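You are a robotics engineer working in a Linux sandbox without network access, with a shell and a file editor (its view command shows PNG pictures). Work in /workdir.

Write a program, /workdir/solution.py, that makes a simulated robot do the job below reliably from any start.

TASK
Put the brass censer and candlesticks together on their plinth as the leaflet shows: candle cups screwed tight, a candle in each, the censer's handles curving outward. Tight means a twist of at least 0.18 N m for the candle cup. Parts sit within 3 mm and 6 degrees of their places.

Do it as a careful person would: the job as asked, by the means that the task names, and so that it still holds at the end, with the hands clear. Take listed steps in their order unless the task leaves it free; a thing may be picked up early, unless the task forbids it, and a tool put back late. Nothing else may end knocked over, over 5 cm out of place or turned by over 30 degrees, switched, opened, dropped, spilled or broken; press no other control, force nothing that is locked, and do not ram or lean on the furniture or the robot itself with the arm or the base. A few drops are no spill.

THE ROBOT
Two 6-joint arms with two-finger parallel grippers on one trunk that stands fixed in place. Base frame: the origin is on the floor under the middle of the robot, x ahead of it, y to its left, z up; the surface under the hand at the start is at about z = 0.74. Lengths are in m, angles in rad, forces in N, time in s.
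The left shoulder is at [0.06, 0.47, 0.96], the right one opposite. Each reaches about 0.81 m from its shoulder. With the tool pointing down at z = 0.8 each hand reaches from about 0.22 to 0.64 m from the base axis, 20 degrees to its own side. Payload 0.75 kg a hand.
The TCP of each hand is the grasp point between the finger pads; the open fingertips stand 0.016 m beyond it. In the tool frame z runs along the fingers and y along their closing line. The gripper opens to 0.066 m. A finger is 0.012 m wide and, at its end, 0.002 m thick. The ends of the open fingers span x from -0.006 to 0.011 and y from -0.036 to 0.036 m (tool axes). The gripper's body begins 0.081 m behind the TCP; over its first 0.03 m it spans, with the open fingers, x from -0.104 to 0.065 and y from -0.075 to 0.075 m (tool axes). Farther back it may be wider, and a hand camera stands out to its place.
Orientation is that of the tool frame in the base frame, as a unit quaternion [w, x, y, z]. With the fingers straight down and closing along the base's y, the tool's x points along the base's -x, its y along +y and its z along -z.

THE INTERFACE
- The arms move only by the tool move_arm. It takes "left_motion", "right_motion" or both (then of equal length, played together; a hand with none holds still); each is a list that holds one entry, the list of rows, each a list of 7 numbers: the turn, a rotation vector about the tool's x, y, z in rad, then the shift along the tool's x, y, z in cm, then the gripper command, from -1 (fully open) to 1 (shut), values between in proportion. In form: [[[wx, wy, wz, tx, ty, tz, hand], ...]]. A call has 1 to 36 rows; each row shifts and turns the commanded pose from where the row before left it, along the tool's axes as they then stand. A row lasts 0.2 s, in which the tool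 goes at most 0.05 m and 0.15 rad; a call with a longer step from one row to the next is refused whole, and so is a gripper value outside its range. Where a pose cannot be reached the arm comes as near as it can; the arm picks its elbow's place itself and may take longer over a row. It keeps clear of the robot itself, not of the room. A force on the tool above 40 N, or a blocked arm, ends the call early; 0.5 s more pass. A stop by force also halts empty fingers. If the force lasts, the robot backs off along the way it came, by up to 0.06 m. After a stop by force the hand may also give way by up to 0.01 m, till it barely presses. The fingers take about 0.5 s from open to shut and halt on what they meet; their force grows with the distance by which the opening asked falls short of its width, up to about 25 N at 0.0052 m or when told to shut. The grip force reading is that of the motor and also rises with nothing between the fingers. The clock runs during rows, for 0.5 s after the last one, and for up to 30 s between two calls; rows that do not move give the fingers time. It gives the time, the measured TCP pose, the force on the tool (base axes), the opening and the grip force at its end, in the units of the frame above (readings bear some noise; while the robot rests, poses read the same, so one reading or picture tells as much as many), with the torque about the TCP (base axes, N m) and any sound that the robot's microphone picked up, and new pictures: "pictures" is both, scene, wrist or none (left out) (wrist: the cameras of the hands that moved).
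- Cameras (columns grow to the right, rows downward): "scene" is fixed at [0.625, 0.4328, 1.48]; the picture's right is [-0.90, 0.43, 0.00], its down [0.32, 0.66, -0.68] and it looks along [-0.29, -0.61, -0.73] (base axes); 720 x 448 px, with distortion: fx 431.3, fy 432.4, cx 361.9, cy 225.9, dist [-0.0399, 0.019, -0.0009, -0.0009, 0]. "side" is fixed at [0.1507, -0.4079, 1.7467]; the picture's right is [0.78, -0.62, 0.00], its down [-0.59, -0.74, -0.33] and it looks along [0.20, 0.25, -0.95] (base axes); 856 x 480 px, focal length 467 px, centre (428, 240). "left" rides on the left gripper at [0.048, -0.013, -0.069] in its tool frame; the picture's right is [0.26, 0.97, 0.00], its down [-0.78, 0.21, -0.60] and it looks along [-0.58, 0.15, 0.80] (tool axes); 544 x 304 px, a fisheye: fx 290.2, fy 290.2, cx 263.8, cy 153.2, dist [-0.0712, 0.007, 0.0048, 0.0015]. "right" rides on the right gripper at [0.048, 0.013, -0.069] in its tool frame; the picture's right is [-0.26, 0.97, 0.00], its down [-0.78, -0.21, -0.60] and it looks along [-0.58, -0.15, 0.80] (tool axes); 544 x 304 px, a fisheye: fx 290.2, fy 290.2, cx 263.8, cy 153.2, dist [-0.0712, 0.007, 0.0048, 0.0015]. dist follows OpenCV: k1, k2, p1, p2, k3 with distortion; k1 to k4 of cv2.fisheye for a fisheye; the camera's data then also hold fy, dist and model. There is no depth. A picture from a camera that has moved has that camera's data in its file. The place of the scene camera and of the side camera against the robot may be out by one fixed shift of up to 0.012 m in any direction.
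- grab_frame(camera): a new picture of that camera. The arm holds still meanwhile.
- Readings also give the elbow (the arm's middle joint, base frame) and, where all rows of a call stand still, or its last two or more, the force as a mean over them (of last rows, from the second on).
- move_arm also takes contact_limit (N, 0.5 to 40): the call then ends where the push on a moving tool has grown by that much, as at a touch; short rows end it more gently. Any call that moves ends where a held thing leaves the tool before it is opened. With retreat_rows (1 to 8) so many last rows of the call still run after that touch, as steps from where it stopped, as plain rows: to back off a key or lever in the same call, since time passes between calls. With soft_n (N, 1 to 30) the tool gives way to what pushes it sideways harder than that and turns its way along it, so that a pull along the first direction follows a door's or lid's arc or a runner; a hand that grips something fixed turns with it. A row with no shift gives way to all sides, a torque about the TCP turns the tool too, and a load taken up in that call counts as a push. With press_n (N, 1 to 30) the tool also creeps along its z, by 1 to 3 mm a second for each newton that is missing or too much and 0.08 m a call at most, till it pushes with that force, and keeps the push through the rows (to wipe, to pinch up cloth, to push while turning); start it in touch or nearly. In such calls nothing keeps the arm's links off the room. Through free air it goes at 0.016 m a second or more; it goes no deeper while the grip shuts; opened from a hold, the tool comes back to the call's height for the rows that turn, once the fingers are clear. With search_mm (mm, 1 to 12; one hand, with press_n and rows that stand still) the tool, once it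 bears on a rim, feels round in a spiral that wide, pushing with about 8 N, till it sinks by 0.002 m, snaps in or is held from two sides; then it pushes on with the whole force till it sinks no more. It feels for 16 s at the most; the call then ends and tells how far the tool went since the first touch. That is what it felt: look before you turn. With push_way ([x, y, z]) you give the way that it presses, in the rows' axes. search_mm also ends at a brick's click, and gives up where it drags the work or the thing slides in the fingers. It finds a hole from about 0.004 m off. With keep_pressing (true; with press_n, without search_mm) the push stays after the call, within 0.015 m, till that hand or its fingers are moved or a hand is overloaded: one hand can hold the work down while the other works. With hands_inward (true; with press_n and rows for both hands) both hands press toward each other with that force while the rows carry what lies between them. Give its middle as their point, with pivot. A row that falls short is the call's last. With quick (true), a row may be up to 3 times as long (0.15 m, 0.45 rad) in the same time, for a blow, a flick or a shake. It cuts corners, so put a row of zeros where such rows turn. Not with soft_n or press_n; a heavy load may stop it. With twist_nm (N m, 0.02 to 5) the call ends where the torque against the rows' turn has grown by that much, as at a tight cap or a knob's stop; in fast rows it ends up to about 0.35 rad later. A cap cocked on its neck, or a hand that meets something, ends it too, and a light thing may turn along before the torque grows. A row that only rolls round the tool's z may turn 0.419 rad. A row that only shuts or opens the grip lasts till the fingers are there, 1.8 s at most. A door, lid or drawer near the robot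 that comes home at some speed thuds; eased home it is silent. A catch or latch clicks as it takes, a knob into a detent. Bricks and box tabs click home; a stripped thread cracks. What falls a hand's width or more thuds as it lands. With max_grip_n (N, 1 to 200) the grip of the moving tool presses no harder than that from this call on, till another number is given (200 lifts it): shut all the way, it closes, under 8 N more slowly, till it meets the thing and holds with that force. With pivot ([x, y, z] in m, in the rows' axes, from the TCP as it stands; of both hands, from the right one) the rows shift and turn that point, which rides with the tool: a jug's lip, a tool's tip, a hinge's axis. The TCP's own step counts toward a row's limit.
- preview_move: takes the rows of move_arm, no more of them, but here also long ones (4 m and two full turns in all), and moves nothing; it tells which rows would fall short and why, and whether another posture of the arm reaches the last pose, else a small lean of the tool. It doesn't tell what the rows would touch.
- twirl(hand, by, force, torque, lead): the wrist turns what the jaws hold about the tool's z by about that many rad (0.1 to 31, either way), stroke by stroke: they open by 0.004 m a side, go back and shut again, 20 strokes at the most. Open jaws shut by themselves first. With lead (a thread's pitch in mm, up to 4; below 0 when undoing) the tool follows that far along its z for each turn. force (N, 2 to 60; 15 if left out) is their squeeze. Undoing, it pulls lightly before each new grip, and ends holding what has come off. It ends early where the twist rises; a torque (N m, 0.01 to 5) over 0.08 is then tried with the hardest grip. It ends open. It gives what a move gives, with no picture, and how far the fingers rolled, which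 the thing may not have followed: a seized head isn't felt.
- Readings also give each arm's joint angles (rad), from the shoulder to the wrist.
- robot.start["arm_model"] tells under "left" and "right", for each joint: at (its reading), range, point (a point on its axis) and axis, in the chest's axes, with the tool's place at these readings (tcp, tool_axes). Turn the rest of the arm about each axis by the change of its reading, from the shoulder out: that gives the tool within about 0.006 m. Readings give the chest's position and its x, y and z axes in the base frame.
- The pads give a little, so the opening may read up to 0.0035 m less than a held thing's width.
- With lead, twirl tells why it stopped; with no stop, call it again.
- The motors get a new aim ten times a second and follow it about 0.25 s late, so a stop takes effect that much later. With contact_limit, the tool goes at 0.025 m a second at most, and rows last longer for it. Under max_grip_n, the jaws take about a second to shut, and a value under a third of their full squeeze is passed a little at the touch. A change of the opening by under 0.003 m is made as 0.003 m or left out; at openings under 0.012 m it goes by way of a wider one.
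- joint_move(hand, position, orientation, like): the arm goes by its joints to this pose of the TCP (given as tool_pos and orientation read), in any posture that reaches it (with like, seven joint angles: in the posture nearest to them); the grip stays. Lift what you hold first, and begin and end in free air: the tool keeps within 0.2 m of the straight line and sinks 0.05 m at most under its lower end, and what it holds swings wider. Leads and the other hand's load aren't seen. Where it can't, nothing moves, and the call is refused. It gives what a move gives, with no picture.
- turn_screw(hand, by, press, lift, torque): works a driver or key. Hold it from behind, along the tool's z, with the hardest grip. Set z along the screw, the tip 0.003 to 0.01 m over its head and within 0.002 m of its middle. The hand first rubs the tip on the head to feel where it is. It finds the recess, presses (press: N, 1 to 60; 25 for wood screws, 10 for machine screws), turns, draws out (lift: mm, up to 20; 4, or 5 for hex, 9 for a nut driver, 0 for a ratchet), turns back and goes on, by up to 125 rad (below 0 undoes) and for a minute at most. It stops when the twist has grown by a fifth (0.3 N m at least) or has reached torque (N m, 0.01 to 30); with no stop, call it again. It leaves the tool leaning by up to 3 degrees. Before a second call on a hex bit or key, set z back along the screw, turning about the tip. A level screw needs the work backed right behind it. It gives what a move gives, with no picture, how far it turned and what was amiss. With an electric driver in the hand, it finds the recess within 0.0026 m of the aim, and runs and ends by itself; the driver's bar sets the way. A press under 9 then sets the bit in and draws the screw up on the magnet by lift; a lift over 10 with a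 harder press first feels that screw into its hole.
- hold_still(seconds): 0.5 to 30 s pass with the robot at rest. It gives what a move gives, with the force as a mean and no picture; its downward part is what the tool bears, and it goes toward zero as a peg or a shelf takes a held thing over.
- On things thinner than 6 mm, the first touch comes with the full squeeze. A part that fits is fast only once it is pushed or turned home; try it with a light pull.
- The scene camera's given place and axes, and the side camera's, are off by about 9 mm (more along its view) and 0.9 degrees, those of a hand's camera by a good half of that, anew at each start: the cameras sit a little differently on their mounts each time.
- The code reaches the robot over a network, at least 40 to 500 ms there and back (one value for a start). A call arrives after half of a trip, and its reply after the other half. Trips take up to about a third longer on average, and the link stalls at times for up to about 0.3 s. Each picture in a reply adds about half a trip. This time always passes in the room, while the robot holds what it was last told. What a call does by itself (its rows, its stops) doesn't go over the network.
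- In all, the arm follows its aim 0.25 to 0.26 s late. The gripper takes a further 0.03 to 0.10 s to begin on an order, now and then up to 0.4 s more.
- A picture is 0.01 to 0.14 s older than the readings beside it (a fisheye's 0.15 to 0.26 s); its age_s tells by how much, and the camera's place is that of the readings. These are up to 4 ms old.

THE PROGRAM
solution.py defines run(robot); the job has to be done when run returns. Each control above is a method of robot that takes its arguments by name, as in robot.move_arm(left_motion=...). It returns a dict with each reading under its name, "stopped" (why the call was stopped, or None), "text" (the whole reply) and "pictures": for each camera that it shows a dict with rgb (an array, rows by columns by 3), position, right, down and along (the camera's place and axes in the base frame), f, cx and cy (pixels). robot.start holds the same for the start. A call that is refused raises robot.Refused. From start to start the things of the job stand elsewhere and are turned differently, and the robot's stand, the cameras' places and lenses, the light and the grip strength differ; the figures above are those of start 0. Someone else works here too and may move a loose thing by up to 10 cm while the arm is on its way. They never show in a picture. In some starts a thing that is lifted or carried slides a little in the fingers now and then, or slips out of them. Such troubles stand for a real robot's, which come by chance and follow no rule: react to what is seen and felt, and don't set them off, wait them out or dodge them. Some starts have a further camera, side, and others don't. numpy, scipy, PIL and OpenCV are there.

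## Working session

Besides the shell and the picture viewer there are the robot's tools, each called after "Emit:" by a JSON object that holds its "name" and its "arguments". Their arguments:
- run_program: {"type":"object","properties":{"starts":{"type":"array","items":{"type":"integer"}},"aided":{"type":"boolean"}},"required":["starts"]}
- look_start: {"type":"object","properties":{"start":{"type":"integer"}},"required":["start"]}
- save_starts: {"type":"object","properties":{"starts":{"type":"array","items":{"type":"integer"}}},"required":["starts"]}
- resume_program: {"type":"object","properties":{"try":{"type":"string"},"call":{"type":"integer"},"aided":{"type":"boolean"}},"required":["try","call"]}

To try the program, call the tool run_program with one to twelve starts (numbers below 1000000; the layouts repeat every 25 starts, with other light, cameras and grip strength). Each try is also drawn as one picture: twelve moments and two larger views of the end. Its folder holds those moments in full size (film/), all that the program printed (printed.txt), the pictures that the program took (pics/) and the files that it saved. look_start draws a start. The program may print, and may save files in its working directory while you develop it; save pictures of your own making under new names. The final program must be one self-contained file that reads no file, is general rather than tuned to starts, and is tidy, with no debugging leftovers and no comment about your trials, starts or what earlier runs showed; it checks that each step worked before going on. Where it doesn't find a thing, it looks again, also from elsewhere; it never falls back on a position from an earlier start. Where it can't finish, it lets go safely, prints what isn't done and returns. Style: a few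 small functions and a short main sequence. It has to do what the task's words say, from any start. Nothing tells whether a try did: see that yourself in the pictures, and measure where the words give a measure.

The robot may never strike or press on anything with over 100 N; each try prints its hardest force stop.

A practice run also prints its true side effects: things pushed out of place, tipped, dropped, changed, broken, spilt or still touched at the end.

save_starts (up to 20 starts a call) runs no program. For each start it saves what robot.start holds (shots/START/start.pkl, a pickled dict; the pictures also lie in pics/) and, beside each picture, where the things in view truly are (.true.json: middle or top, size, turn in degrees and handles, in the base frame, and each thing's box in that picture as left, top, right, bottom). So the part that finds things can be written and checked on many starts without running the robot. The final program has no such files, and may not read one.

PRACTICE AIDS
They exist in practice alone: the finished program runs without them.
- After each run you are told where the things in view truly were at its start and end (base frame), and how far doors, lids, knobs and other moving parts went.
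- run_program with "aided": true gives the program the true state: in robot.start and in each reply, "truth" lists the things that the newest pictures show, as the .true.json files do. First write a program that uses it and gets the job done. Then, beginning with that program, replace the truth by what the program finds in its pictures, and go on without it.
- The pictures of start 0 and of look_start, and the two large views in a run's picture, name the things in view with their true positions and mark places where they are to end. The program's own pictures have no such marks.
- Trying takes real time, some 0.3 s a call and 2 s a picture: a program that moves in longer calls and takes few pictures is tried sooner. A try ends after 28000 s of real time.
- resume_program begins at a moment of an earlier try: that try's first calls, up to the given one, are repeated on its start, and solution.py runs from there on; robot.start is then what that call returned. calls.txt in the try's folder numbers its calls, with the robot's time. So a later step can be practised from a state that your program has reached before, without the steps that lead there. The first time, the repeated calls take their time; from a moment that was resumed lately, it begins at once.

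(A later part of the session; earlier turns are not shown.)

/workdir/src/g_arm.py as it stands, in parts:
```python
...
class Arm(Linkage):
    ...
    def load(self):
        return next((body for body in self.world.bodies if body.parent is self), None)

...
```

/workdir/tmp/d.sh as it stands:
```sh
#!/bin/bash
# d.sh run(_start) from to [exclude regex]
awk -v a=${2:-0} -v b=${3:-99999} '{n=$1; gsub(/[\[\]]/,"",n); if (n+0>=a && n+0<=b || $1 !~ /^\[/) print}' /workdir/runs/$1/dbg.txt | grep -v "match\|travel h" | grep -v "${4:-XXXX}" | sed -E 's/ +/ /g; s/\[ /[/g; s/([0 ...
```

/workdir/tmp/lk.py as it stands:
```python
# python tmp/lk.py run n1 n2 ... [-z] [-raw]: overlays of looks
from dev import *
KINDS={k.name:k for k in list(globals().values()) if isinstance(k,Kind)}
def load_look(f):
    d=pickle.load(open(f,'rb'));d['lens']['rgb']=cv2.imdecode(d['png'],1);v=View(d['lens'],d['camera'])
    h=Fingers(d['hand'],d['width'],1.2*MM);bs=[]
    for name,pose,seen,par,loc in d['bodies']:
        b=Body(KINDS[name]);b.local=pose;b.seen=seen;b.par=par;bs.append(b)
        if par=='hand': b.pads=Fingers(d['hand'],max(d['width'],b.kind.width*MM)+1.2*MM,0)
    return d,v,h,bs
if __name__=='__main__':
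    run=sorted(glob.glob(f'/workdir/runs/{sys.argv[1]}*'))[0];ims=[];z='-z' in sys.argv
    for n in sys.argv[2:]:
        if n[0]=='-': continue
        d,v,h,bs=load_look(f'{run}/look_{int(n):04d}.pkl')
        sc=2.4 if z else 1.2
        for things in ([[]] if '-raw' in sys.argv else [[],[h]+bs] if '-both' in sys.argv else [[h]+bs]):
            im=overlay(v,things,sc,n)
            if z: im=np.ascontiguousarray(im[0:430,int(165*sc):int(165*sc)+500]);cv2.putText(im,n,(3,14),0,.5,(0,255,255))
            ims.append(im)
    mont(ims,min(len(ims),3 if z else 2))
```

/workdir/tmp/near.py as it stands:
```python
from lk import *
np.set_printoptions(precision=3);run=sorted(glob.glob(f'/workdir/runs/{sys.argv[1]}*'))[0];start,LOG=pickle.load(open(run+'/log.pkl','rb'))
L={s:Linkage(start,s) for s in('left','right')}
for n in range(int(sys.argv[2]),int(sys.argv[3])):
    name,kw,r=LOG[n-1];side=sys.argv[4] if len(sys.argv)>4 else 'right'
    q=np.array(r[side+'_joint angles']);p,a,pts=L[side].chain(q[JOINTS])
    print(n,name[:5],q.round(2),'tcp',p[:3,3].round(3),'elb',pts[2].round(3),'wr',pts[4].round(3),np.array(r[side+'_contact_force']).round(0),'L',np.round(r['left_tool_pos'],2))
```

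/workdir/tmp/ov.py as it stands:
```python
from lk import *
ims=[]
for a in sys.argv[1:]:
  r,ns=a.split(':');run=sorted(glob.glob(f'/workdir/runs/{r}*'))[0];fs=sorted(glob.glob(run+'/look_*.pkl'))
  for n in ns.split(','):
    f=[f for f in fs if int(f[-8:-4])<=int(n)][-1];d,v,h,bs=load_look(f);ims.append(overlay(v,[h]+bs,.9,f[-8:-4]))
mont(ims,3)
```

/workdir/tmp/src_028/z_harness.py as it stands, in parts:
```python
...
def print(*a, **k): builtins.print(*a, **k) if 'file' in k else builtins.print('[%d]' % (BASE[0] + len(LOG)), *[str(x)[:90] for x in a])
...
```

```bash
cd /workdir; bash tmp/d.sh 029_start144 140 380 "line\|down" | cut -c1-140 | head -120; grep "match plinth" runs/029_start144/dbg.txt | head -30
```

```text
[140] look r [-0.2 0. -0.6 0. -0. -0. ] pede+76/77
[140] in hand True [-0.3 -0.3 -0.1 -0.0 -0.0 0.1] 15.6
[140] PRACTICE EDGE pedestal
[145] stays pedestal [1.1 -0.6 1.0 -1.1 -2.4 0.0] 33 76 72
[145] look r [-0. -0.5 -1.7 -0.1 0.1 -0. ] pede+72/67 hand!11/0
[147] stays pedestal [1.1 -0.4 1.3 -1.0 -2.6 -0.0] 41 75 69
[147] look r [0.1 -0.3 0.4 0. -0.1 0. ] pede+68/71 rack!47/48
[149] stays pedestal [1.2 -0.5 0.9 -0.9 -2.4 0. ] 39 75 72
[149] look r [-0.1 -0.4 0.2 -0.1 0. 0. ] pede+71/70 rack!10/0
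[151] stays pedestal [1.2 -0.5 0.9 -0.8 -2.5 -0.0] 44 75 73
[151] look r [-0. 0. 0. 0. -0. -0.] plin+80/69 pede+73/68 rack!4/0
[159] look r [0. 0.1 -0.4 -0.1 0.1 0.1] plin+79/66 pede+77/66
[159] lowered pedestal 0 [-1.7 -3.3 -2.0 -1.0 0.1 -0.0]
[161] look r [0.3 -0.1 0. 0. 0.1 -0. ] plin+80/75 pede+79/64
[163] look r [-0. -0.3 0.4 -0. -0.1 -0.1] bowl!41/43 pede+74/45
[163] left pedestal True [-4.5 -3.1 2.8] 1.2
[163] TROUBLE the pedestal does not sit in its place
[168] look r [-1.2 -0.7 -0.2 -0.1 -0.2 0.1] 
[172] look r [0. 0. 0. 0. 0. 0.] 
[176] look r [0.9 -1.4 -1.9 0. 0.2 -0.2] hand+85/92
[180] look r [-0.4 -0.2 0.4 0.1 0.3 -0.1] 
[184] look r [-0.4 -0.6 0.6 0.3 -0. 0. ] hand+83/99 hand+83/99
[188] look r [-1.3 0.8 -0.6 0.1 -0.3 -0. ] 
[193] look r [-0.1 -0.7 -0.3 0.1 0. 0. ] hand+73/87 hand+85/88
[198] look r [0.3 -1.2 -0.6 -0. 0.1 -0. ] hand+72/90 hand+81/83
[202] look r [0.2 -0. 0.3 -0.1 -0. 0. ] 
[207] look r [-1. -1. 0.4 -0. -0.1 -0.1] hand+76/85 hand+77/87
[212] look r [0.1 1.5 -0.2 -0.5 0.1 0. ] 
[217] look r [-0.2 -0.6 1.1 -0.1 0.1 -0.1] 
[222] look r [0.2 -0.4 1.2 0.3 -0.1 -0.2] hand+73/99 hand+80/99
[226] look r [-0.6 0.2 0.6 -0.2 -0. -0. ] hand+78/93 hand+81/97
[230] look r [-0.1 0.2 -0.3 -0.2 0. -0. ] 
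[235] look r [0.2 -0.3 -0. 0. 0.1 -0.1] hand+79/76
[240] look r [-0.2 -0. 0.1 -0.1 -0.1 0. ] hand+74/95
[244] look r [-0.2 -0.3 0.2 -0.1 -0. -0.1] hand+79/94
[248] look r [-0.1 -0. -0.9 0. -0.2 -0. ] 
[253] look r [0.2 0.3 -0. -0.2 0. -0.1] 
[256] state saved pedestal
[260] look r [0.3 -0.5 1.6 0.2 0.1 0.1] hand+73/85 hand+81/89
[265] look r [0.1 -0.7 -0.3 -0. 0. 0.1] hand+75/91 hand+83/84
[269] look r [-0.1 0.1 0.3 -0.1 0. -0. ] 
[274] look r [-0.5 0.4 -0.2 -0.1 -0.1 -0.1] hand+81/86 hand+79/87
[279] look r [0. -0.3 -0.2 -0.1 0. -0.1] 
[284] look r [-0.1 1.3 -0.2 -0.3 0.1 0. ] 
[289] look r [-0.2 -0.3 0.1 0.1 0.1 0.1] 
[294] look r [-0.2 -0.2 0.5 -0. 0.1 0. ] hand+79/95 hand+84/99
[294] examined pedestal [228.5 -425.2] merit 11 [246.7 -409.8 742.1 ] lean 3
[299] look r [-0.5 0.9 -0.5 -0.1 -0.1 -0.1] 
[303] look r [0.1 0.2 -0.6 -0. -0. 0. ] 
[307] look r [0.7 1.6 0.5 -0.1 0.3 -0.1] hand+82/88
[311] look r [-0.3 -0.4 0.2 0.3 0. -0.1] 
[315] look r [0.3 -0.3 0.3 0.2 0.1 0.1] 
[315] examined pedestal [345.2 -196.5] merit 56 [332.0 -197.8 781.8] lean 179
[315] tip right pedestal cost 25.1 (22, 40, 120, array([0.4, -0.1, 0.7]))
[319] look r [0.7 0.8 0.1 0. 0.2 -0. ] pede+86/78
[321] look r [-0.2 0.1 -0.2 -0. -0. -0.1] hand+71/77 foot!54/72 plin+78/77 pede+85/74
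[322] STOP move_arm stopped in row 6 (right hand): the force on the tool passed its limit at 58 N (the readings are from after the
[322] TROUBLE the right arm was stopped in row 6 (right hand): the force on the tool passed its limit at 58 N (the readings are fr
[328] look r [-1.1 0.3 -0.6 0.1 -0.1 -0.3] 
[332] look r [-0.6 -0.1 -0.2 0.1 -0.1 0. ] 
[336] look r [0.2 -0.8 -0.6 0. 0.1 -0.1] hand+84/93
[340] look r [0.7 0.6 0.2 -0. 0. -0.2] 
[344] look r [-0.8 1.2 -0.2 -0. -0. -0.3] 
[348] look r [-0.4 0. 0. -0.1 0.2 -0. ] 
[352] look r [-0.4 0.3 -0.1 -0.1 -0. -0.1] cand+84/77
[356] look r [-0.1 0. -0.3 0.1 -0.1 -0. ] hand+87/94
[360] look r [0. -0.5 0.6 0.1 0.1 0.2] hand+82/99 hand+84/99
[365] look r [0.1 -0.2 0.8 -0.1 0.2 -0.3] 
[369] look r [0.2 -0.2 -0. 0. -0. 0.1] hand+83/99
[373] look r [-2.4 -0.7 -0.5 -0.1 0.1 -0.2] cand+86/94
[377] TROUBLE cannot find the plinth
[37] match plinth [ 335.97 -194.77] 0.53
[49] match plinth [ 337.05 -198.26] 0.49
[49] match plinth [ 339.37 -200.88] 0.49
[53] match plinth [ 335.69 -198.08] 0.56
[53] match plinth [ 334.08 -191.91] 0.56
[168] match plinth [ 336.14 -188.78] 0.5
[168] match plinth [ 336.76 -188.  ] 0.5
[180] match plinth [ 341.   -190.12] 0.45
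[180] match plinth [ 341.4 -188.9] 0.46
[184] match plinth [ 336.71 -191.25] 0.61
[184] match plinth [ 334.42 -187.64] 0.61
[328] match plinth [ 333.31 -184.63] 0.53
[328] match plinth [ 334.31 -185.81] 0.53
[340] match plinth [ 338.34 -187.56] 0.47
[344] match plinth [ 334.58 -198.29] 0.62
[344] match plinth [ 335.56 -190.86] 0.62
[356] match plinth [ 338.17 -187.2 ] 0.47
[356] match plinth [ 338.5  -189.34] 0.46
[360] match plinth [ 335.12 -190.16] 0.52
[365] match plinth [ 341.85 -190.42] 0.6
[381] match plinth [ 335.24 -186.88] 0.51
[381] match plinth [ 334.82 -190.28] 0.51
[393] match plinth [ 338.09 -188.23] 0.47
[397] match plinth [ 335.84 -199.08] 0.57
[397] match plinth [ 335.63 -193.09] 0.57
[409] match plinth [ 338.15 -188.04] 0.48
[409] match plinth [ 340.14 -188.96] 0.48
[418] match plinth [ 341.18 -190.16] 0.59
[434] match plinth [ 334.27 -188.1 ] 0.51
[434] match plinth [ 335.27 -191.03] 0.52
```

```bash
cd /workdir; bash tmp/d.sh 029_start143 930 1390 "line\|down\|state\|look" | cut -c1-140 | head -90; cd tmp; python ov.py 029_start143:1104,1112,1116,1120,1156,1240 >/dev/null 2>&1
```

```text
[936] lowered stem 0 [-2.8 1.4 1.8 0.3 0.6 -0.1 ]
[940] plan stem cost 0.2 0 0 candlestick foot
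[957] pick off [0.6 -0.0 -0.2]
[959] closed 27.3 29.6
[962] in hand True [-0.1 0.1 -0.1 0.0 0.3 0. ] 27.3
[962] PRACTICE SHIFT plinth [40.7 -20.4 0. 0. 0. -7.2]
[967] MOVED plinth [0.2 -12.2 1.0 -0.2 -0.2 7.2] 328 57 23
[969] TROUBLE the candlestick foot is not where it was
[986] lowered stem 0 [-1.0 -1.3 0.0 -1.0 0.5 -0.1]
[999] plan stem cost 0.2 0 0 candlestick foot
[1011] pick off [-0.5 0.2 0.2]
[1013] closed 26.9 30.1
[1016] in hand True [0.0 0.1 0.0 -0.1 0.3 -0. ] 26.9
[1040] STOP move_arm stopped in row 2 (right hand): it sank and bears again, or is held from two sides; the commanded pose is now 
[1040] SEARCH stem [[0.0, -0.0, -0.0]]
[1056] MOVED stem [-2.0 0.4 2.8 0.3 1.4 -0.0] 15 64 52
[1056] lowered stem 0 [-0.4 -0.1 1.4 0.2 1.5 0.1]
[1060] left stem True [-0.3 -0.2 1.7] 0.2
[1060] near left stem cost 1.7 (7, 7, array([0.2, -0.1, 0.7]))
[1075] pick off [-0.5 0.0 -0.7]
[1077] closed 25.5 30.4
[1080] in hand True [0.1 -0.1 -0.1 0.0 -0.3 -0.0] 25.5
[1082] STOP move_arm stopped in row 9 (left hand): the held thing left the tool; the commanded pose is now the measured one
[1082] DROP stem [384.4 -26.7 800.0]
[1082] TROUBLE the stem has left the fingers
[1105] examined stem [418.6 42.3] merit 63 [412.5 68.6 757.9] lean 92
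[1105] near left stem cost 15.6 (15, 8, array([0.2, -0.1, 0.7]))
[1115] pick off [2.2 -1.4 13.6]
[1117] pick off [2.2 -2.0 12.7]
[1119] pick off [2.2 -2.2 12.4]
[1121] pick off [2.2 -2.6 11.8]
[1122] closed 37.4 0.1
[1122] TROUBLE the stem is not between the fingers
[1143] examined stem [418.6 41.7] merit 61 [413.5 66.4 760.2] lean 93
[1143] near left stem cost 16.8 (13, 18, array([0.2, -0.1, 0.7]))
[1153] pick off [-0.4 -0.8 7.2]
[1155] pick off [-0.2 -0.8 7.1]
[1157] pick off [-0.2 -0.9 6.9]
[1159] pick off [-0.2 -0.8 6.9]
[1160] closed 37.4 0.1
[1160] TROUBLE the stem is not between the fingers
[1181] examined stem [420.6 38.9 ] merit 61 [416.5 63.5 757.8] lean 92
[1181] near left stem cost 17.4 (12, 18, array([0.2, -0.1, 0.7]))
[1191] pick off [-0.3 -1.8 10.2]
[1196] pick off [-0.2 1.4 -1.4]
[1198] closed 25.2 29.9
[1201] in hand True [2.0 0.0 -0.2 -0.0 0.8 -0.1] 25.2
[1219] lowered stem 0 [-2.4 5.2 1.2 0.9 0.1 0.0]
[1223] plan stem cost 2.0 35 54 candlestick foot
[1237] pick off [0.3 -0.3 23.4]
[1239] pick off [1.3 1.9 25.7]
[1241] pick off [0.6 -0.9 23.8]
[1243] pick off [2.3 2.5 26.0]
[1244] closed 38.1 0.1
[1244] TROUBLE the stem is not between the fingers
[1245] ASTRAY [44.0 -248.0 229.2 -15.3 -72.8 73.3]
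[1273] examined stem [242.6 -113.0] merit 71 [239.7 -143.9 756.9] lean 93
[1273] plan stem cost 1.9 37 54 candlestick foot
[1284] pick off [0.4 1.9 25.9]
[1286] pick off [-1.5 -2.1 24.0]
[1288] pick off [-1.1 0.3 26.9]
[1290] pick off [-1. 2.5 27.6]
[1291] closed 38.1 0.0
[1291] TROUBLE the stem is not between the fingers
[1292] ASTRAY [28.6 -249.4 209.5 -22.2 -70.8 41.5]
[1320] examined stem [242.8 -113.7] merit 71 [239.7 -144.0 754.7] lean 91
[1320] plan stem cost 1.9 36 54 candlestick foot
[1331] pick off [-0.2 0.7 25.7]
[1333] pick off [1.5 2.9 25.3]
[1335] pick off [1.0 0.8 23.6]
[1337] pick off [0.5 -0.3 24.4]
[1338] closed 38.1 0.1
[1338] TROUBLE the stem is not between the fingers
[1339] ASTRAY [32.1 -242.3 261. 7.7 -77.8 91.9]
[1367] examined stem [242.8 -115. ] merit 72 [239.9 -144.4 754.9] lean 91
[1367] plan stem cost 1.9 36 55 candlestick foot
[1378] pick off [0.0 0.6 26.4 ]
[1380] pick off [1.7 3.1 27.0]
[1382] pick off [0.4 0.1 23.6]
[1384] pick off [1.7 3.0 25.9]
[1385] closed 38.1 0.1
[1385] TROUBLE the stem is not between the fingers
[1386] ASTRAY [3.9 -1.1 88.3 9.0 -82.4 29.1]
```

View /workdir/tmp/a.png

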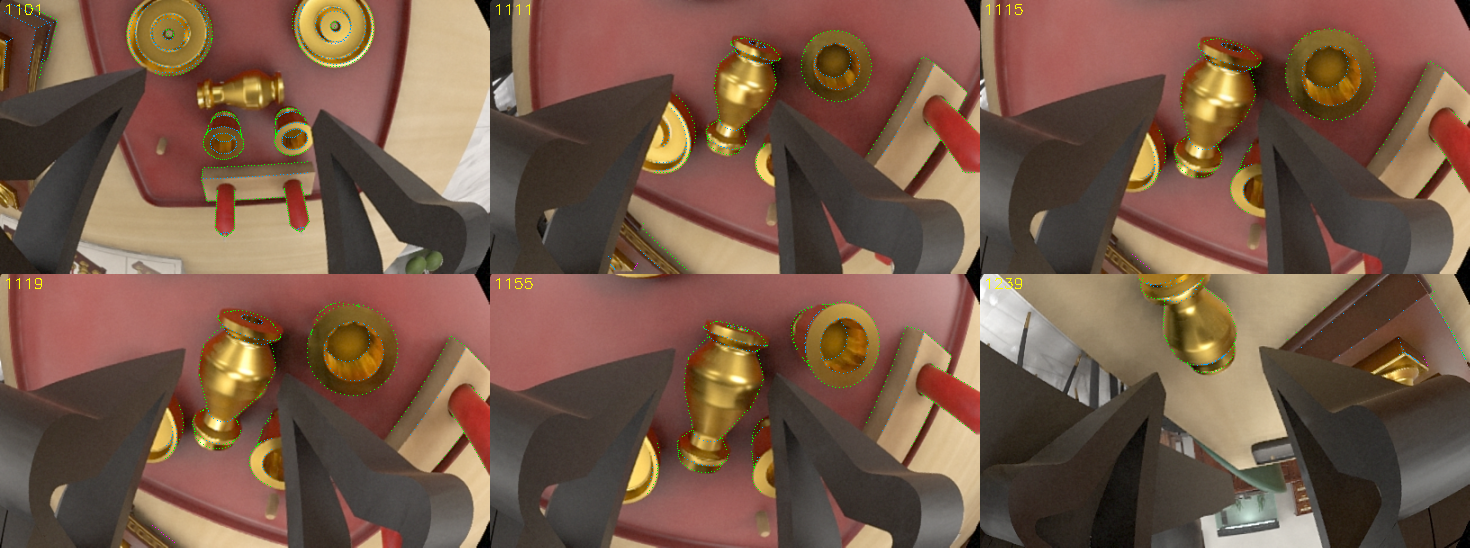

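```bash
cd /workdir/tmp; python near.py 029_start143 1226 1246 | cut -c1-150; python - <<'EOF'
import pickle,numpy as np
np.set_printoptions(precision=3,suppress=True,linewidth=200)
s,L=pickle.load(open('/workdir/runs/029_start143/log.pkl','rb'))
for n in (1228,1231,1233,1235,1237,1245):
    name,kw,r=L[n-1]; print(n,name,r['text'][:420].replace('\n',' | '))
for n in (1231,1235,1237):
    d=pickle.load(open('/workdir/runs/029_start143/look_%04d.pkl'%n,'rb')); print(n,d['joints'],d['aim'],d['hand'][:3,3],d['hand'][:3,2],d['hand'][:3,0])
print(s['arm_model']['right'])
EOF
grep -h ASTRAY /workdir/runs/02[5-9]_*/dbg.txt | wc -l;  grep  ASTRAY /workdir/runs/02[5-9]_*/dbg.txt | cut -c15-120
```

```text
1226 joint [ 0.32 -0.24  0.    2.14 -0.04  1.27  0.32] tcp [ 0.313 -0.393  0.969] elb [ 0.047 -0.474  1.265] wr [ 0.316 -0.385  1.168] [-1.  0.  0.] L
1227 move_ [ 0.32 -0.24  0.    2.14 -0.04  1.27  0.32] tcp [ 0.313 -0.393  0.969] elb [ 0.047 -0.474  1.265] wr [ 0.316 -0.385  1.168] [ 0.  1. -0.] L
1228 move_ [ 1.22  0.55  0.    1.2  -0.27  1.99  2.76] tcp [ 0.241 -0.118  0.972] elb [ 0.131 -0.274  1.184] wr [0.232 0.003 1.131] [ -5. -14.  -2.] L
1229 joint [ 1.22  0.55  0.    1.19 -0.27  1.99  2.76] tcp [ 0.241 -0.117  0.973] elb [ 0.131 -0.274  1.184] wr [0.232 0.003 1.132] [ -5. -16.  -3.] L
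1230 move_ [ 1.22  0.74  0.    1.36 -0.25  1.64  2.84] tcp [ 0.243 -0.118  0.83 ] elb [ 0.145 -0.239  1.141] wr [0.235 0.003 0.988] [2. 2. 5.] L [0.3 
1231 move_ [ 1.22  0.74  0.    1.36 -0.25  1.64  2.84] tcp [ 0.243 -0.118  0.83 ] elb [ 0.145 -0.239  1.141] wr [0.235 0.003 0.988] [0. 2. 4.] L [0.3 
1232 move_ [ 1.22  0.79  0.    1.38 -0.24  1.59  2.87] tcp [ 0.241 -0.121  0.801] elb [ 0.149 -0.231  1.128] wr [0.235 0.001 0.959] [1. 0. 4.] L [0.3 
1233 move_ [ 1.22  0.79  0.    1.38 -0.24  1.59  2.87] tcp [ 0.241 -0.121  0.8  ] elb [ 0.149 -0.23   1.128] wr [0.235 0.001 0.958] [-1.  0.  4.] L [0
1234 move_ [ 1.22  0.82  0.    1.37 -0.25  1.57  2.87] tcp [ 0.242 -0.12   0.789] elb [ 0.15  -0.226  1.121] wr [0.235 0.002 0.946] [ -4. -12.   5.] L
1235 move_ [ 1.22  0.82  0.    1.37 -0.25  1.57  2.87] tcp [ 0.242 -0.12   0.788] elb [ 0.15  -0.226  1.121] wr [0.235 0.003 0.946] [ -4. -11.   4.] L
1236 move_ [ 1.22  0.82  0.    1.38 -0.25  1.57  2.87] tcp [ 0.242 -0.121  0.788] elb [ 0.15  -0.226  1.121] wr [0.235 0.002 0.945] [2. 6. 3.] L [0.3 
1237 move_ [ 1.22  0.82  0.    1.38 -0.25  1.57  2.87] tcp [ 0.241 -0.122  0.787] elb [ 0.15  -0.226  1.121] wr [0.235 0.001 0.945] [2. 5. 1.] L [0.3 
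1238 move_ [ 1.22  0.82  0.    1.37 -0.25  1.57  2.86] tcp [ 0.243 -0.119  0.79 ] elb [ 0.15  -0.226  1.121] wr [0.235 0.003 0.948] [-2. -8.  5.] L [0
1239 move_ [ 1.22  0.82  0.    1.37 -0.25  1.57  2.86] tcp [ 0.242 -0.12   0.789] elb [ 0.15  -0.226  1.12 ] wr [0.235 0.003 0.947] [-1. -8.  4.] L [0
1240 move_ [ 1.22  0.82  0.    1.38 -0.25  1.57  2.86] tcp [ 0.242 -0.122  0.788] elb [ 0.151 -0.226  1.12 ] wr [0.235 0.002 0.944] [0. 3. 3.] L [0.3 
1241 move_ [ 1.22  0.82  0.    1.38 -0.25  1.57  2.86] tcp [ 0.242 -0.122  0.788] elb [ 0.151 -0.226  1.12 ] wr [0.235 0.002 0.944] [-0.  1.  4.] L [0
1242 move_ [ 1.22  0.83  0.    1.36 -0.25  1.58  2.85] tcp [ 0.243 -0.119  0.79 ] elb [ 0.151 -0.225  1.119] wr [0.236 0.005 0.947] [-4. -8.  4.] L [0
1243 move_ [ 1.22  0.83  0.    1.35 -0.25  1.58  2.85] tcp [ 0.243 -0.118  0.79 ] elb [ 0.151 -0.225  1.119] wr [0.237 0.005 0.947] [-3. -8.  4.] L [0
1244 move_ [ 1.21  0.8   0.    1.34 -0.24  1.64  2.84] tcp [ 0.242 -0.119  0.807] elb [ 0.15  -0.229  1.125] wr [0.238 0.007 0.962] [-1. -1. -7.] L [0
1245 move_ [ 1.34  0.52  0.    0.34 -0.74  2.19  2.22] tcp [ 0.263 -0.09   1.221] elb [ 0.106 -0.276  1.192] wr [ 0.158 -0.055  1.388] [ 2.  0. -6.] L
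1228 move_arm clock: 2399.2 | left_tool_pos: [0.2992, 0.2853, 0.9701] | left_orientation: [0.005, 0.005, 1.0, -0.004] | left_contact_force: [-4.2, 3.6, -1.0] | left_moment: [0.0, -0.1, -0.01] | left_gripper_width: 0.0661 | left_finger_force: 0.0 | left_joint angles: [0.656, -0.147, 0.0, 2.042, 0.0, 1.234, 0.646] | left_elbow: [0.0718, 0.4611, 1.2649] | right_tool_pos: [0.2409, -0.1177, 0.9726] | right_orientation: [0.241, 0.67, 0.67, -0.209] | right_co
1231 move_arm clock: 2404.3 | left_tool_pos: [0.2995, 0.2852, 0.9702] | left_orientation: [0.005, 0.005, 1.0, -0.004] | left_contact_force: [-2.5, 2.0, -1.0] | left_mean force: [-2.97, 1.95, -0.55] | left_moment: [-0.05, -0.15, -0.01] | left_gripper_width: 0.0661 | left_finger_force: 0.0 | left_joint angles: [0.656, -0.145, 0.0, 2.04, 0.0, 1.234, 0.646] | left_elbow: [0.0718, 0.4611, 1.2649] | right_tool_pos: [0.2427, -0.1181, 0.8302] | right_orientati
1233 move_arm clock: 2407.6 | left_tool_pos: [0.2996, 0.2851, 0.9702] | left_orientation: [0.005, 0.005, 1.0, -0.004] | left_contact_force: [-3.2, 1.9, 0.4] | left_mean force: [-2.57, 1.96, 0.05] | left_moment: [-0.02, -0.11, -0.01] | left_gripper_width: 0.0661 | left_finger_force: 0.1 | left_joint angles: [0.656, -0.145, 0.0, 2.04, 0.0, 1.234, 0.646] | left_elbow: [0.0719, 0.4601, 1.2649] | right_tool_pos: [0.2408, -0.1208, 0.8005] | right_orientation
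1235 move_arm clock: 2410.3 | left_tool_pos: [0.2996, 0.2851, 0.9702] | left_orientation: [0.005, 0.005, 1.0, -0.004] | left_contact_force: [-3.3, 1.3, 0.8] | left_mean force: [-2.36, 1.44, 0.06] | left_moment: [-0.01, -0.1, -0.01] | left_gripper_width: 0.0661 | left_finger_force: 0.1 | left_joint angles: [0.656, -0.145, 0.0, 2.04, 0.002, 1.234, 0.646] | left_elbow: [0.0719, 0.4601, 1.2649] | right_tool_pos: [0.242, -0.1199, 0.7886] | right_orientation
1237 move_arm clock: 2412.9 | left_tool_pos: [0.2997, 0.2851, 0.9702] | left_orientation: [0.005, 0.005, 1.0, -0.004] | left_contact_force: [-2.0, 1.8, 0.0] | left_mean force: [-2.15, 1.43, 0.32] | left_moment: [-0.01, -0.1, 0.01] | left_gripper_width: 0.0661 | left_finger_force: 0.2 | left_joint angles: [0.654, -0.145, 0.0, 2.039, 0.002, 1.234, 0.646] | left_elbow: [0.073, 0.4601, 1.2648] | right_tool_pos: [0.2414, -0.1214, 0.7875] | right_orientation
1245 move_arm clock: 2429.8 | left_tool_pos: [0.2997, 0.2852, 0.9698] | left_orientation: [0.004, 0.005, 1.0, -0.003] | left_contact_force: [-1.1, 1.1, 0.7] | left_moment: [-0.03, -0.03, 0.01] | left_gripper_width: 0.0661 | left_finger_force: 0.3 | left_joint angles: [0.654, -0.143, 0.0, 2.039, 0.002, 1.236, 0.646] | left_elbow: [0.073, 0.4601, 1.2648] | right_tool_pos: [0.262, -0.0898, 1.2218] | right_orientation: [0.271, 0.6, 0.745, 0.101] | right_co
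1231 [ 1.216  0.74   1.365 -0.25   1.644  2.84 ] [ 1.216  0.734  1.37  -0.249  1.639  2.838] [ 0.244 -0.119  0.827] [ 0.002 -0.573 -0.819] [-0.009  0.819 -0.573]
1235 [ 1.216  0.82   1.372 -0.248  1.567  2.866] [ 1.221  0.837  1.361 -0.257  1.544  2.878] [ 0.243 -0.12   0.785] [-0.009 -0.581 -0.814] [-0.001  0.814 -0.581]
1237 [ 1.216  0.82   1.379 -0.248  1.566  2.866] [ 1.221  0.862  1.377 -0.258  1.513  2.883] [ 0.242 -0.122  0.784] [-0.01  -0.584 -0.812] [-0.003  0.812 -0.584]
{'at': [0.23405, -0.02234, 0.0, 1.75283, -0.00209, 1.4207, 0.23195], 'range': [[-3.05433, 3.05433], [-1.81514, 1.22173], [0.0, 0.0], [0.03491, 3.10669], [-3.05433, 3.05433], [-1.8326, 2.19911], [-3.05433, 3.05433]], 'point': [[0.06, -0.47, -0.0481], [0.06, -0.47, 0.0], [0.06, -0.47, 0.0], [0.1114, -0.4577, 0.3013], [0.3035, -0.4119, 0.2695], [0.3995, -0.3891, 0.2536], [0.3986, -0.3895, 0.1488]], 'axis': [[0.0, 0.0, 1.0], [-0.2319, 0.9727, 0.0], [0.0, 0.0, 0.0], [-0.2319, 0.9727, 0.0], [0.9604, 0.229, -0.159], [-0.2323, 0.9727, -0.0021], [-0.0088, -0.0043, -1.0]], 'slides': [False, False, False, False, False, False, False], 'tcp': [0.3978, -0.3899, 0.0538], 'tool_axes': [[-1.0, -0.0016, 0.008], [-0.0016, 1.0, -0.0043], [-0.008, -0.0043, -1.0]]}
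12
027_start128/dbg.txt:[891] ASTRAY [ 83.02  22.73 -85.96  39.24  86.41 -42.67]
027_start129/dbg.txt:[1836] ASTRAY [  0.   -19.15  63.    -2.   -32.49  -2.  ]
027_start130/dbg.txt:[1691] ASTRAY [ -36.57 -117.12   52.42  240.91   -5.   -237.  ]
027_start130/dbg.txt:[1694] ASTRAY [ -47.67  -57.75   45.69  232.18  -22.49 -244.33]
027_start130/dbg.txt:[1697] ASTRAY [ -54.21  -33.13   43.69  249.12  -23.   -269.33]
027_start130/dbg.txt:[1746] ASTRAY [   3.2  -112.8    52.01  127.4     7.   -133.33]
027_start130/dbg.txt:[1752] ASTRAY [ 70.92   6.21  -5.41 -99.01  31.01  88.08]
029_start140/dbg.txt:[924] ASTRAY [  1.   -19.62  75.    -2.   -40.01   0.  ]
029_start143/dbg.txt:[1245] ASTRAY [  44.04 -248.08  229.25  -15.36  -72.89   73.31]
029_start143/dbg.txt:[1292] ASTRAY [  28.6  -249.44  209.51  -22.29  -70.89   41.53]
029_start143/dbg.txt:[1339] ASTRAY [  32.12 -242.3   261.      7.78  -77.89   91.97]
029_start143/dbg.txt:[1386] ASTRAY [  3.93  -1.17  88.33   9.05 -82.42  29.15]
```

View /workdir/runs/029_start143/film.png

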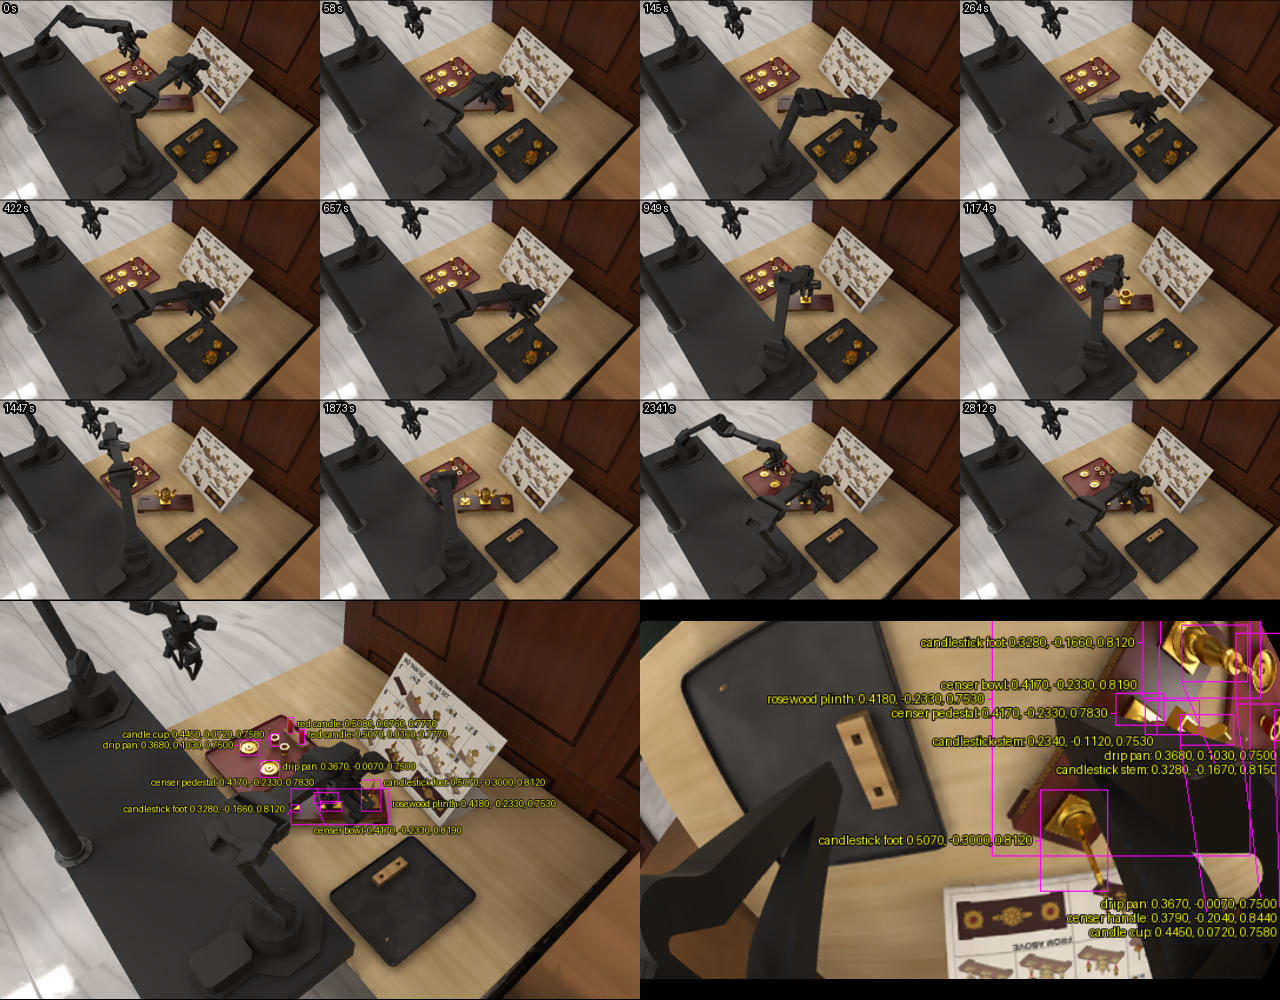

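```bash
cd /workdir/tmp; python - <<'EOF'
import pickle,numpy as np,re
np.set_printoptions(precision=3,suppress=True,linewidth=200)
s,L=pickle.load(open('/workdir/runs/029_start143/log.pkl','rb'))
print(list(L[1233][2].keys()))
for n in (1232,1234,1236,1238,1244,1245,1246):
    name,kw,r=L[n-1]; print(n,name,r['stopped'],r['right_contact_force'],r['right_moment'],'|',r['text'].split('chest axes')[-1][55:400].replace('\n',' | '))
import glob,collections
c=collections.Counter()
for f in glob.glob('/workdir/runs/02[5-9]_*/log.pkl'):
    for name,kw,r in pickle.load(open(f,'rb'))[1]:
        for line in r['text'].split('\n'):
            k=re.sub(r'[-\d.]+','#',line.split(':')[0])[:90]
            c[k]+=1
for k,v in c.most_common(): print(v,k)
EOF
sed -n 1228,1246p ../runs/029_start143/calls.txt | cut -c1-260
```

```text
['stopped', 'text', 'clock', 'left_tool_pos', 'left_orientation', 'left_contact_force', 'left_moment', 'left_gripper_width', 'left_finger_force', 'left_joint angles', 'left_elbow', 'right_tool_pos', 'right_orientation', 'right_contact_force', 'right_moment', 'right_gripper_width', 'right_finger_force', 'right_joint angles', 'right_elbow', 'right hand out of reach, approached as far as the arm can', "right joints allow a turn about the tool's z of", 'chest position', 'chest axes']
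1232 move_arm None [1.0, 0.5, 4.5] [-0.37, 0.07, -0.02] | 
1234 move_arm None [-3.8, -11.9, 4.9] [-0.33, 0.16, -0.08] | 
1236 move_arm None [2.4, 5.6, 3.0] [-0.36, 0.11, -0.04] | 
1238 move_arm None [-2.4, -7.9, 4.9] [-0.33, 0.18, -0.15] | 
1244 move_arm None [-1.1, -0.7, -7.2] [0.41, -0.15, 0.1] | 
1245 move_arm None [1.6, 0.5, -6.3] [0.29, -0.13, 0.24] | 
1246 joint_move None [-3.4, -9.9, -7.0] [0.24, -0.12, 0.22] | 
49054 clock
49054 left_tool_pos
49054 left_orientation
49054 left_contact_force
49054 left_moment
49054 left_gripper_width
49054 left_finger_force
49054 left_joint angles
49054 left_elbow
49054 right_tool_pos
49054 right_orientation
49054 right_contact_force
49054 right_moment
49054 right_gripper_width
49054 right_finger_force
49054 right_joint angles
49054 right_elbow
49054 chest position
49054 chest axes
33444 right joints allow a turn about the tool's z of
14153 left_mean force
14153 right_mean force
11120 left joints allow a turn about the tool's z of
425 stops so far
201 stopped in row # (right hand)
113 the right tool went since the first touch
15 right hand out of reach, approached as far as the arm can
11 heard
4 fingers rolled
4 strokes
3 stopped in row # (left hand)
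3 the right wrist leant on something, up to # N
2 left hand out of reach, approached as far as the arm can
1 stopped
1228 2399.2 s move_arm
1229 2400.2 s joint_move
1230 2403.3 s move_arm
1231 2404.3 s move_arm
1232 2406.6 s move_arm
1233 2407.6 s move_arm
1234 2409.3 s move_arm
1235 2410.3 s move_arm
1236 2411.9 s move_arm
1237 2412.9 s move_arm
1238 2415.1 s move_arm
1239 2416.1 s move_arm
1240 2418.5 s move_arm
1241 2419.5 s move_arm
1242 2421.9 s move_arm
1243 2422.8 s move_arm
1244 2424.2 s move_arm
1245 2429.8 s move_arm
1246 2430.8 s joint_move
```

```bash
cd /workdir/tmp; python - <<'EOF'
import pickle,numpy as np,re,glob
np.set_printoptions(precision=3,suppress=True,linewidth=200)
for f in sorted(glob.glob('/workdir/runs/0[12]*_*/log.pkl')):
    try: L=pickle.load(open(f,'rb'))[1]
    except Exception as e: continue
    for i,x in enumerate(L):
        if len(x)!=3 or not isinstance(x[2],dict) or 'text' not in x[2]: continue
        r=x[2]
        for line in r['text'].split('\n'):
            if 'out of reach' in line or 'leant on' in line:
                s='right' if 'right' in line[:12] else 'left'
                print(f[14:26],i+1,np.array(r[s+'_tool_pos']),np.array(r[s+'_joint angles']).round(2),line[:6],line.split(':',1)[-1][:150])
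EOF
```

```text
019_start3/l 1135 [0.386 0.064 0.97 ] [ 1.03  1.02  0.    0.23 -0.02  1.62 -0.01] right   row 1 (row 1: the arm is stretched; short by 0.018 m and 0.035 rad)
019_start3/l 1137 [0.384 0.062 0.978] [ 1.03  1.01  0.    0.21 -0.02  1.64 -0.02] right   row 1 (row 1: the arm is stretched; short by 0.029 m and 0.0 rad)
024_start12/ 631 [0.201 0.169 0.851] [ 1.16  0.17  0.    2.12 -0.07  0.88 -0.44] left h  row 3 (row 3: the arm would meet the robot's body; short by 0.006 m and 0.017 rad)
024_start12/ 675 [ 0.226 -0.483  0.85 ] [-0.13 -0.34  0.    2.7   0.06  0.79  1.6 ] right   row 4 (row 4: the arm would meet the robot's body; short by 0.003 m and 0.087 rad)
024_start12/ 677 [ 0.225 -0.483  0.85 ] [-0.13 -0.35  0.    2.7   0.06  0.79  1.58] right   row 5 (row 5: the arm would meet the robot's body; short by 0.003 m and 0.052 rad)
024_start12/ 680 [ 0.224 -0.483  0.85 ] [-0.13 -0.35  0.    2.7   0.06  0.79  1.58] right   row 4 (row 4: the arm would meet the robot's body; short by 0.002 m and 0.052 rad)
024_start12/ 682 [ 0.224 -0.484  0.851] [-0.13 -0.35  0.    2.7   0.05  0.79  1.56] right   row 7 (row 7: the arm would meet the robot's body; short by 0.002 m and 0.052 rad)
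024_start12/ 685 [ 0.223 -0.486  0.851] [-0.14 -0.36  0.    2.71  0.05  0.79  1.48] right   row 6 (row 6: the arm would meet the robot's body; short by 0.002 m and 0.07 rad)
024_start12/ 687 [ 0.222 -0.488  0.851] [-0.15 -0.36  0.    2.71  0.05  0.79  1.45] right   row 9 (row 9: the arm would meet the robot's body; short by 0.002 m and 0.052 rad)
024_start12/ 864 [ 0.182 -0.608  0.849] [-0.89 -0.27  0.    2.64  0.06  0.78 -0.89] right   row 7 (row 7: the arm would meet the robot's body; short by 0.004 m and 0.105 rad)
024_start12/ 866 [ 0.182 -0.608  0.85 ] [-0.89 -0.27  0.    2.64  0.06  0.78 -0.91] right   row 4 (row 4: the arm would meet the robot's body; short by 0.002 m and 0.052 rad)
024_start12/ 873 [ 0.225 -0.479  0.849] [-0.1  -0.34  0.    2.7   0.06  0.79  1.6 ] right   row 4 (row 4: the arm would meet the robot's body; short by 0.003 m and 0.07 rad)
024_start12/ 875 [ 0.224 -0.479  0.849] [-0.11 -0.34  0.    2.7   0.06  0.79  1.57] right   row 5 (row 5: the arm would meet the robot's body; short by 0.002 m and 0.052 rad)
024_start12/ 878 [ 0.224 -0.479  0.849] [-0.11 -0.34  0.    2.7   0.06  0.79  1.56] right   row 4 (row 4: the arm would meet the robot's body; short by 0.002 m and 0.052 rad)
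024_start12/ 880 [ 0.224 -0.479  0.849] [-0.1  -0.34  0.    2.71  0.06  0.79  1.55] right   row 7 (row 7: the arm would meet the robot's body; short by 0.002 m and 0.052 rad)
024_start12/ 883 [ 0.223 -0.481  0.85 ] [-0.12 -0.35  0.    2.71  0.06  0.79  1.44] right   row 7 (row 7: the arm would meet the robot's body; short by 0.002 m and 0.07 rad)
024_start12/ 885 [ 0.222 -0.482  0.849] [-0.13 -0.35  0.    2.71  0.06  0.79  1.4 ] right   row 9 (row 9: the arm would meet the robot's body; short by 0.002 m and 0.052 rad)
024_start12/ 911 [ 0.2   -0.559  0.849] [-0.63 -0.34  0.    2.71  0.07  0.78 -0.9 ] right   row 6 (row 6: the arm would meet the robot's body; short by 0.003 m and 0.07 rad)
024_start12/ 913 [ 0.201 -0.566  0.85 ] [-0.66 -0.34  0.    2.7   0.08  0.77 -1.06] right   row 5 (row 5: the arm would meet the robot's body; short by 0.002 m and 0.052 rad)
024_start12/ 1027 [0.199 0.17  0.851] [ 1.17  0.16  0.    2.12 -0.07  0.88 -0.44] left h  row 1 (row 1: the arm would meet the robot's body; short by 0.006 m and 0.017 rad)
024_start12/ 1079 [ 0.182 -0.607  0.849] [-0.89 -0.27  0.    2.65  0.06  0.77 -0.84] right   row 7 (row 7: the arm would meet the robot's body; short by 0.005 m and 0.122 rad)
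024_start12/ 1081 [ 0.181 -0.609  0.849] [-0.9  -0.27  0.    2.65  0.07  0.77 -0.91] right   row 4 (row 4: the arm would meet the robot's body; short by 0.003 m and 0.052 rad)
024_start12/ 1088 [ 0.226 -0.48   0.849] [-0.11 -0.33  0.    2.7   0.05  0.79  1.63] right   row 4 (row 4: the arm would meet the robot's body; short by 0.003 m and 0.087 rad)
024_start12/ 1090 [ 0.225 -0.479  0.849] [-0.1  -0.34  0.    2.7   0.05  0.79  1.6 ] right   row 5 (row 5: the arm would meet the robot's body; short by 0.002 m and 0.052 rad)
024_start12/ 1093 [ 0.224 -0.478  0.849] [-0.1  -0.34  0.    2.7   0.06  0.79  1.6 ] right   row 4 (row 4: the arm would meet the robot's body; short by 0.002 m and 0.052 rad)
024_start12/ 1095 [ 0.224 -0.478  0.85 ] [-0.1  -0.34  0.    2.7   0.05  0.79  1.58] right   row 7 (row 7: the arm would meet the robot's body; short by 0.002 m and 0.052 rad)
024_start12/ 1098 [ 0.224 -0.48   0.85 ] [-0.11 -0.34  0.    2.7   0.06  0.79  1.53] right   row 6 (row 6: the arm would meet the robot's body; short by 0.002 m and 0.052 rad)
024_start12/ 1100 [ 0.223 -0.481  0.849] [-0.12 -0.35  0.    2.71  0.06  0.79  1.46] right   row 9 (row 9: the arm would meet the robot's body; short by 0.002 m and 0.052 rad)
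024_start5/l 591 [0.28  0.068 0.796] [ 1.4   0.97  0.    1.05 -0.77  1.15  1.85] right   row 6 (row 6: the arm would meet the robot's body; short by 0.005 m and 0.017 rad)
024_start5/l 593 [0.279 0.068 0.793] [ 1.4   0.98  0.    1.05 -0.77  1.15  1.85] right   row 2 (row 2: the arm would meet the robot's body; short by 0.005 m and 0.0 rad)
024_start5/l 612 [0.27  0.064 0.808] [ 1.41  0.92  0.    1.1  -0.74  1.15  1.83] right   row 2 (row 2: the arm would meet the robot's body; short by 0.003 m and 0.0 rad)
024_start5/l 614 [0.269 0.065 0.808] [ 1.42  0.92  0.    1.1  -0.75  1.14  1.84] right   row 4 (row 4: the arm would meet the robot's body; short by 0.003 m and 0.0 rad)
024_start5/l 622 [0.275 0.072 0.805] [ 1.4   0.92  0.    1.12 -0.76  1.08  1.85] right   row 1 (row 1: the arm would meet the robot's body; short by 0.003 m and 0.0 rad)
024_start5/l 625 [0.274 0.072 0.804] [ 1.4   0.92  0.    1.12 -0.76  1.08  1.86] right   row 1 (row 1: the arm would meet the robot's body; short by 0.008 m and 0.017 rad)
024_start5/l 630 [0.275 0.072 0.804] [ 1.4   0.92  0.    1.12 -0.76  1.07  1.87] right   row 1 (row 1: the arm would meet the robot's body; short by 0.005 m and 0.017 rad)
027_start128 891 [0.353 0.047 0.804] [ 1.33  1.12  0.    1.1  -1.18  1.63  2.2 ] left h  row 4 (row 4: the arm would meet the robot's body; short by 0.006 m and 0.0 rad)
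027_start128 965 [ 0.354 -0.682  0.808] [-0.92  1.05  0.    1.27  0.63  2.03 -2.55] the ri the right wrist leant on something, up to 9 N
027_start128 966 [ 0.354 -0.683  0.808] [-0.92  1.05  0.    1.27  0.63  2.03 -2.55] the ri the right wrist leant on something, up to 10 N
027_start128 967 [ 0.359 -0.664  0.822] [-0.89  0.98  0.    1.36  0.66  1.99 -2.55] the ri the right wrist leant on something, up to 9 N
027_start130 1694 [ 0.112 -0.275  1.024] [ 1.47 -1.47  0.    2.98 -0.51  0.32 -2.73] right   row 6 (row 6: the arm would meet the robot's body; short by 0.004 m and 0.0 rad)
027_start130 1697 [ 0.112 -0.276  1.025] [ 1.47 -1.48  0.    2.98 -0.53  0.32 -2.7 ] right   row 7 (row 7: the arm would meet the robot's body; short by 0.005 m and 0.017 rad)
027_start130 1749 [ 0.111 -0.276  1.025] [ 1.43 -1.48  0.    2.99 -0.41  0.3  -2.81] right   row 20 (row 20: the arm would meet the robot's body; short by 0.004 m and 0.017 rad)
029_start140 954 [ 0.281 -0.14   0.767] [ 1.3   1.07  0.    0.85 -0.35  0.86  0.09] left h  row 1 (row 1: the arm would meet the robot's body; short by 0.003 m and 0.0 rad)
029_start143 1234 [ 0.242 -0.12   0.789] [ 1.22  0.82  0.    1.37 -0.25  1.57  2.87] right   row 4 (row 4: the arm would meet the robot's body; short by 0.003 m and 0.0 rad)
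029_start143 1236 [ 0.241 -0.121  0.788] [ 1.22  0.82  0.    1.38 -0.25  1.57  2.87] right   row 3 (row 3: the arm would meet the robot's body; short by 0.007 m and 0.0 rad)
029_start143 1245 [ 0.262 -0.09   1.222] [ 1.34  0.52  0.    0.34 -0.74  2.19  2.22] right   row 22 (row 22: joint 5 at its end (1 is at the shoulder); short by 0.011 m and 0.017 rad)
029_start143 1281 [ 0.242 -0.12   0.792] [ 1.22  0.82  0.    1.36 -0.25  1.59  2.87] right   row 4 (row 4: the arm would meet the robot's body; short by 0.005 m and 0.0 rad)
029_start143 1283 [ 0.241 -0.12   0.79 ] [ 1.22  0.83  0.    1.36 -0.25  1.58  2.87] right   row 3 (row 3: the arm would meet the robot's body; short by 0.004 m and 0.0 rad)
029_start143 1285 [ 0.24  -0.123  0.788] [ 1.22  0.83  0.    1.38 -0.25  1.58  2.88] right   row 5 (row 5: the arm would meet the robot's body; short by 0.003 m and 0.0 rad)
029_start143 1292 [ 0.253 -0.086  1.216] [ 1.36  0.5   0.    0.39 -0.73  2.19  2.32] right   row 22 (row 22: joint 5 at its end (1 is at the shoulder); short by 0.021 m and 0.017 rad)
029_start143 1328 [ 0.241 -0.12   0.791] [ 1.22  0.82  0.    1.37 -0.26  1.58  2.86] right   row 3 (row 3: the arm would meet the robot's body; short by 0.006 m and 0.0 rad)
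029_start143 1330 [ 0.241 -0.12   0.79 ] [ 1.22  0.82  0.    1.37 -0.26  1.58  2.86] right   row 3 (row 3: the arm would meet the robot's body; short by 0.004 m and 0.0 rad)
029_start143 1339 [ 0.258 -0.096  1.233] [ 1.36  0.5   0.    0.34 -0.8   2.2   2.17] right   row 23 (row 23: joint 5 at its end (1 is at the shoulder); short by 0.019 m and 0.017 rad)
029_start143 1375 [ 0.241 -0.12   0.791] [ 1.22  0.82  0.    1.36 -0.25  1.59  2.87] right   row 4 (row 4: the arm would meet the robot's body; short by 0.006 m and 0.0 rad)
029_start143 1377 [ 0.241 -0.12   0.79 ] [ 1.22  0.82  0.    1.36 -0.25  1.59  2.87] right   row 3 (row 3: the arm would meet the robot's body; short by 0.004 m and 0.0 rad)
```

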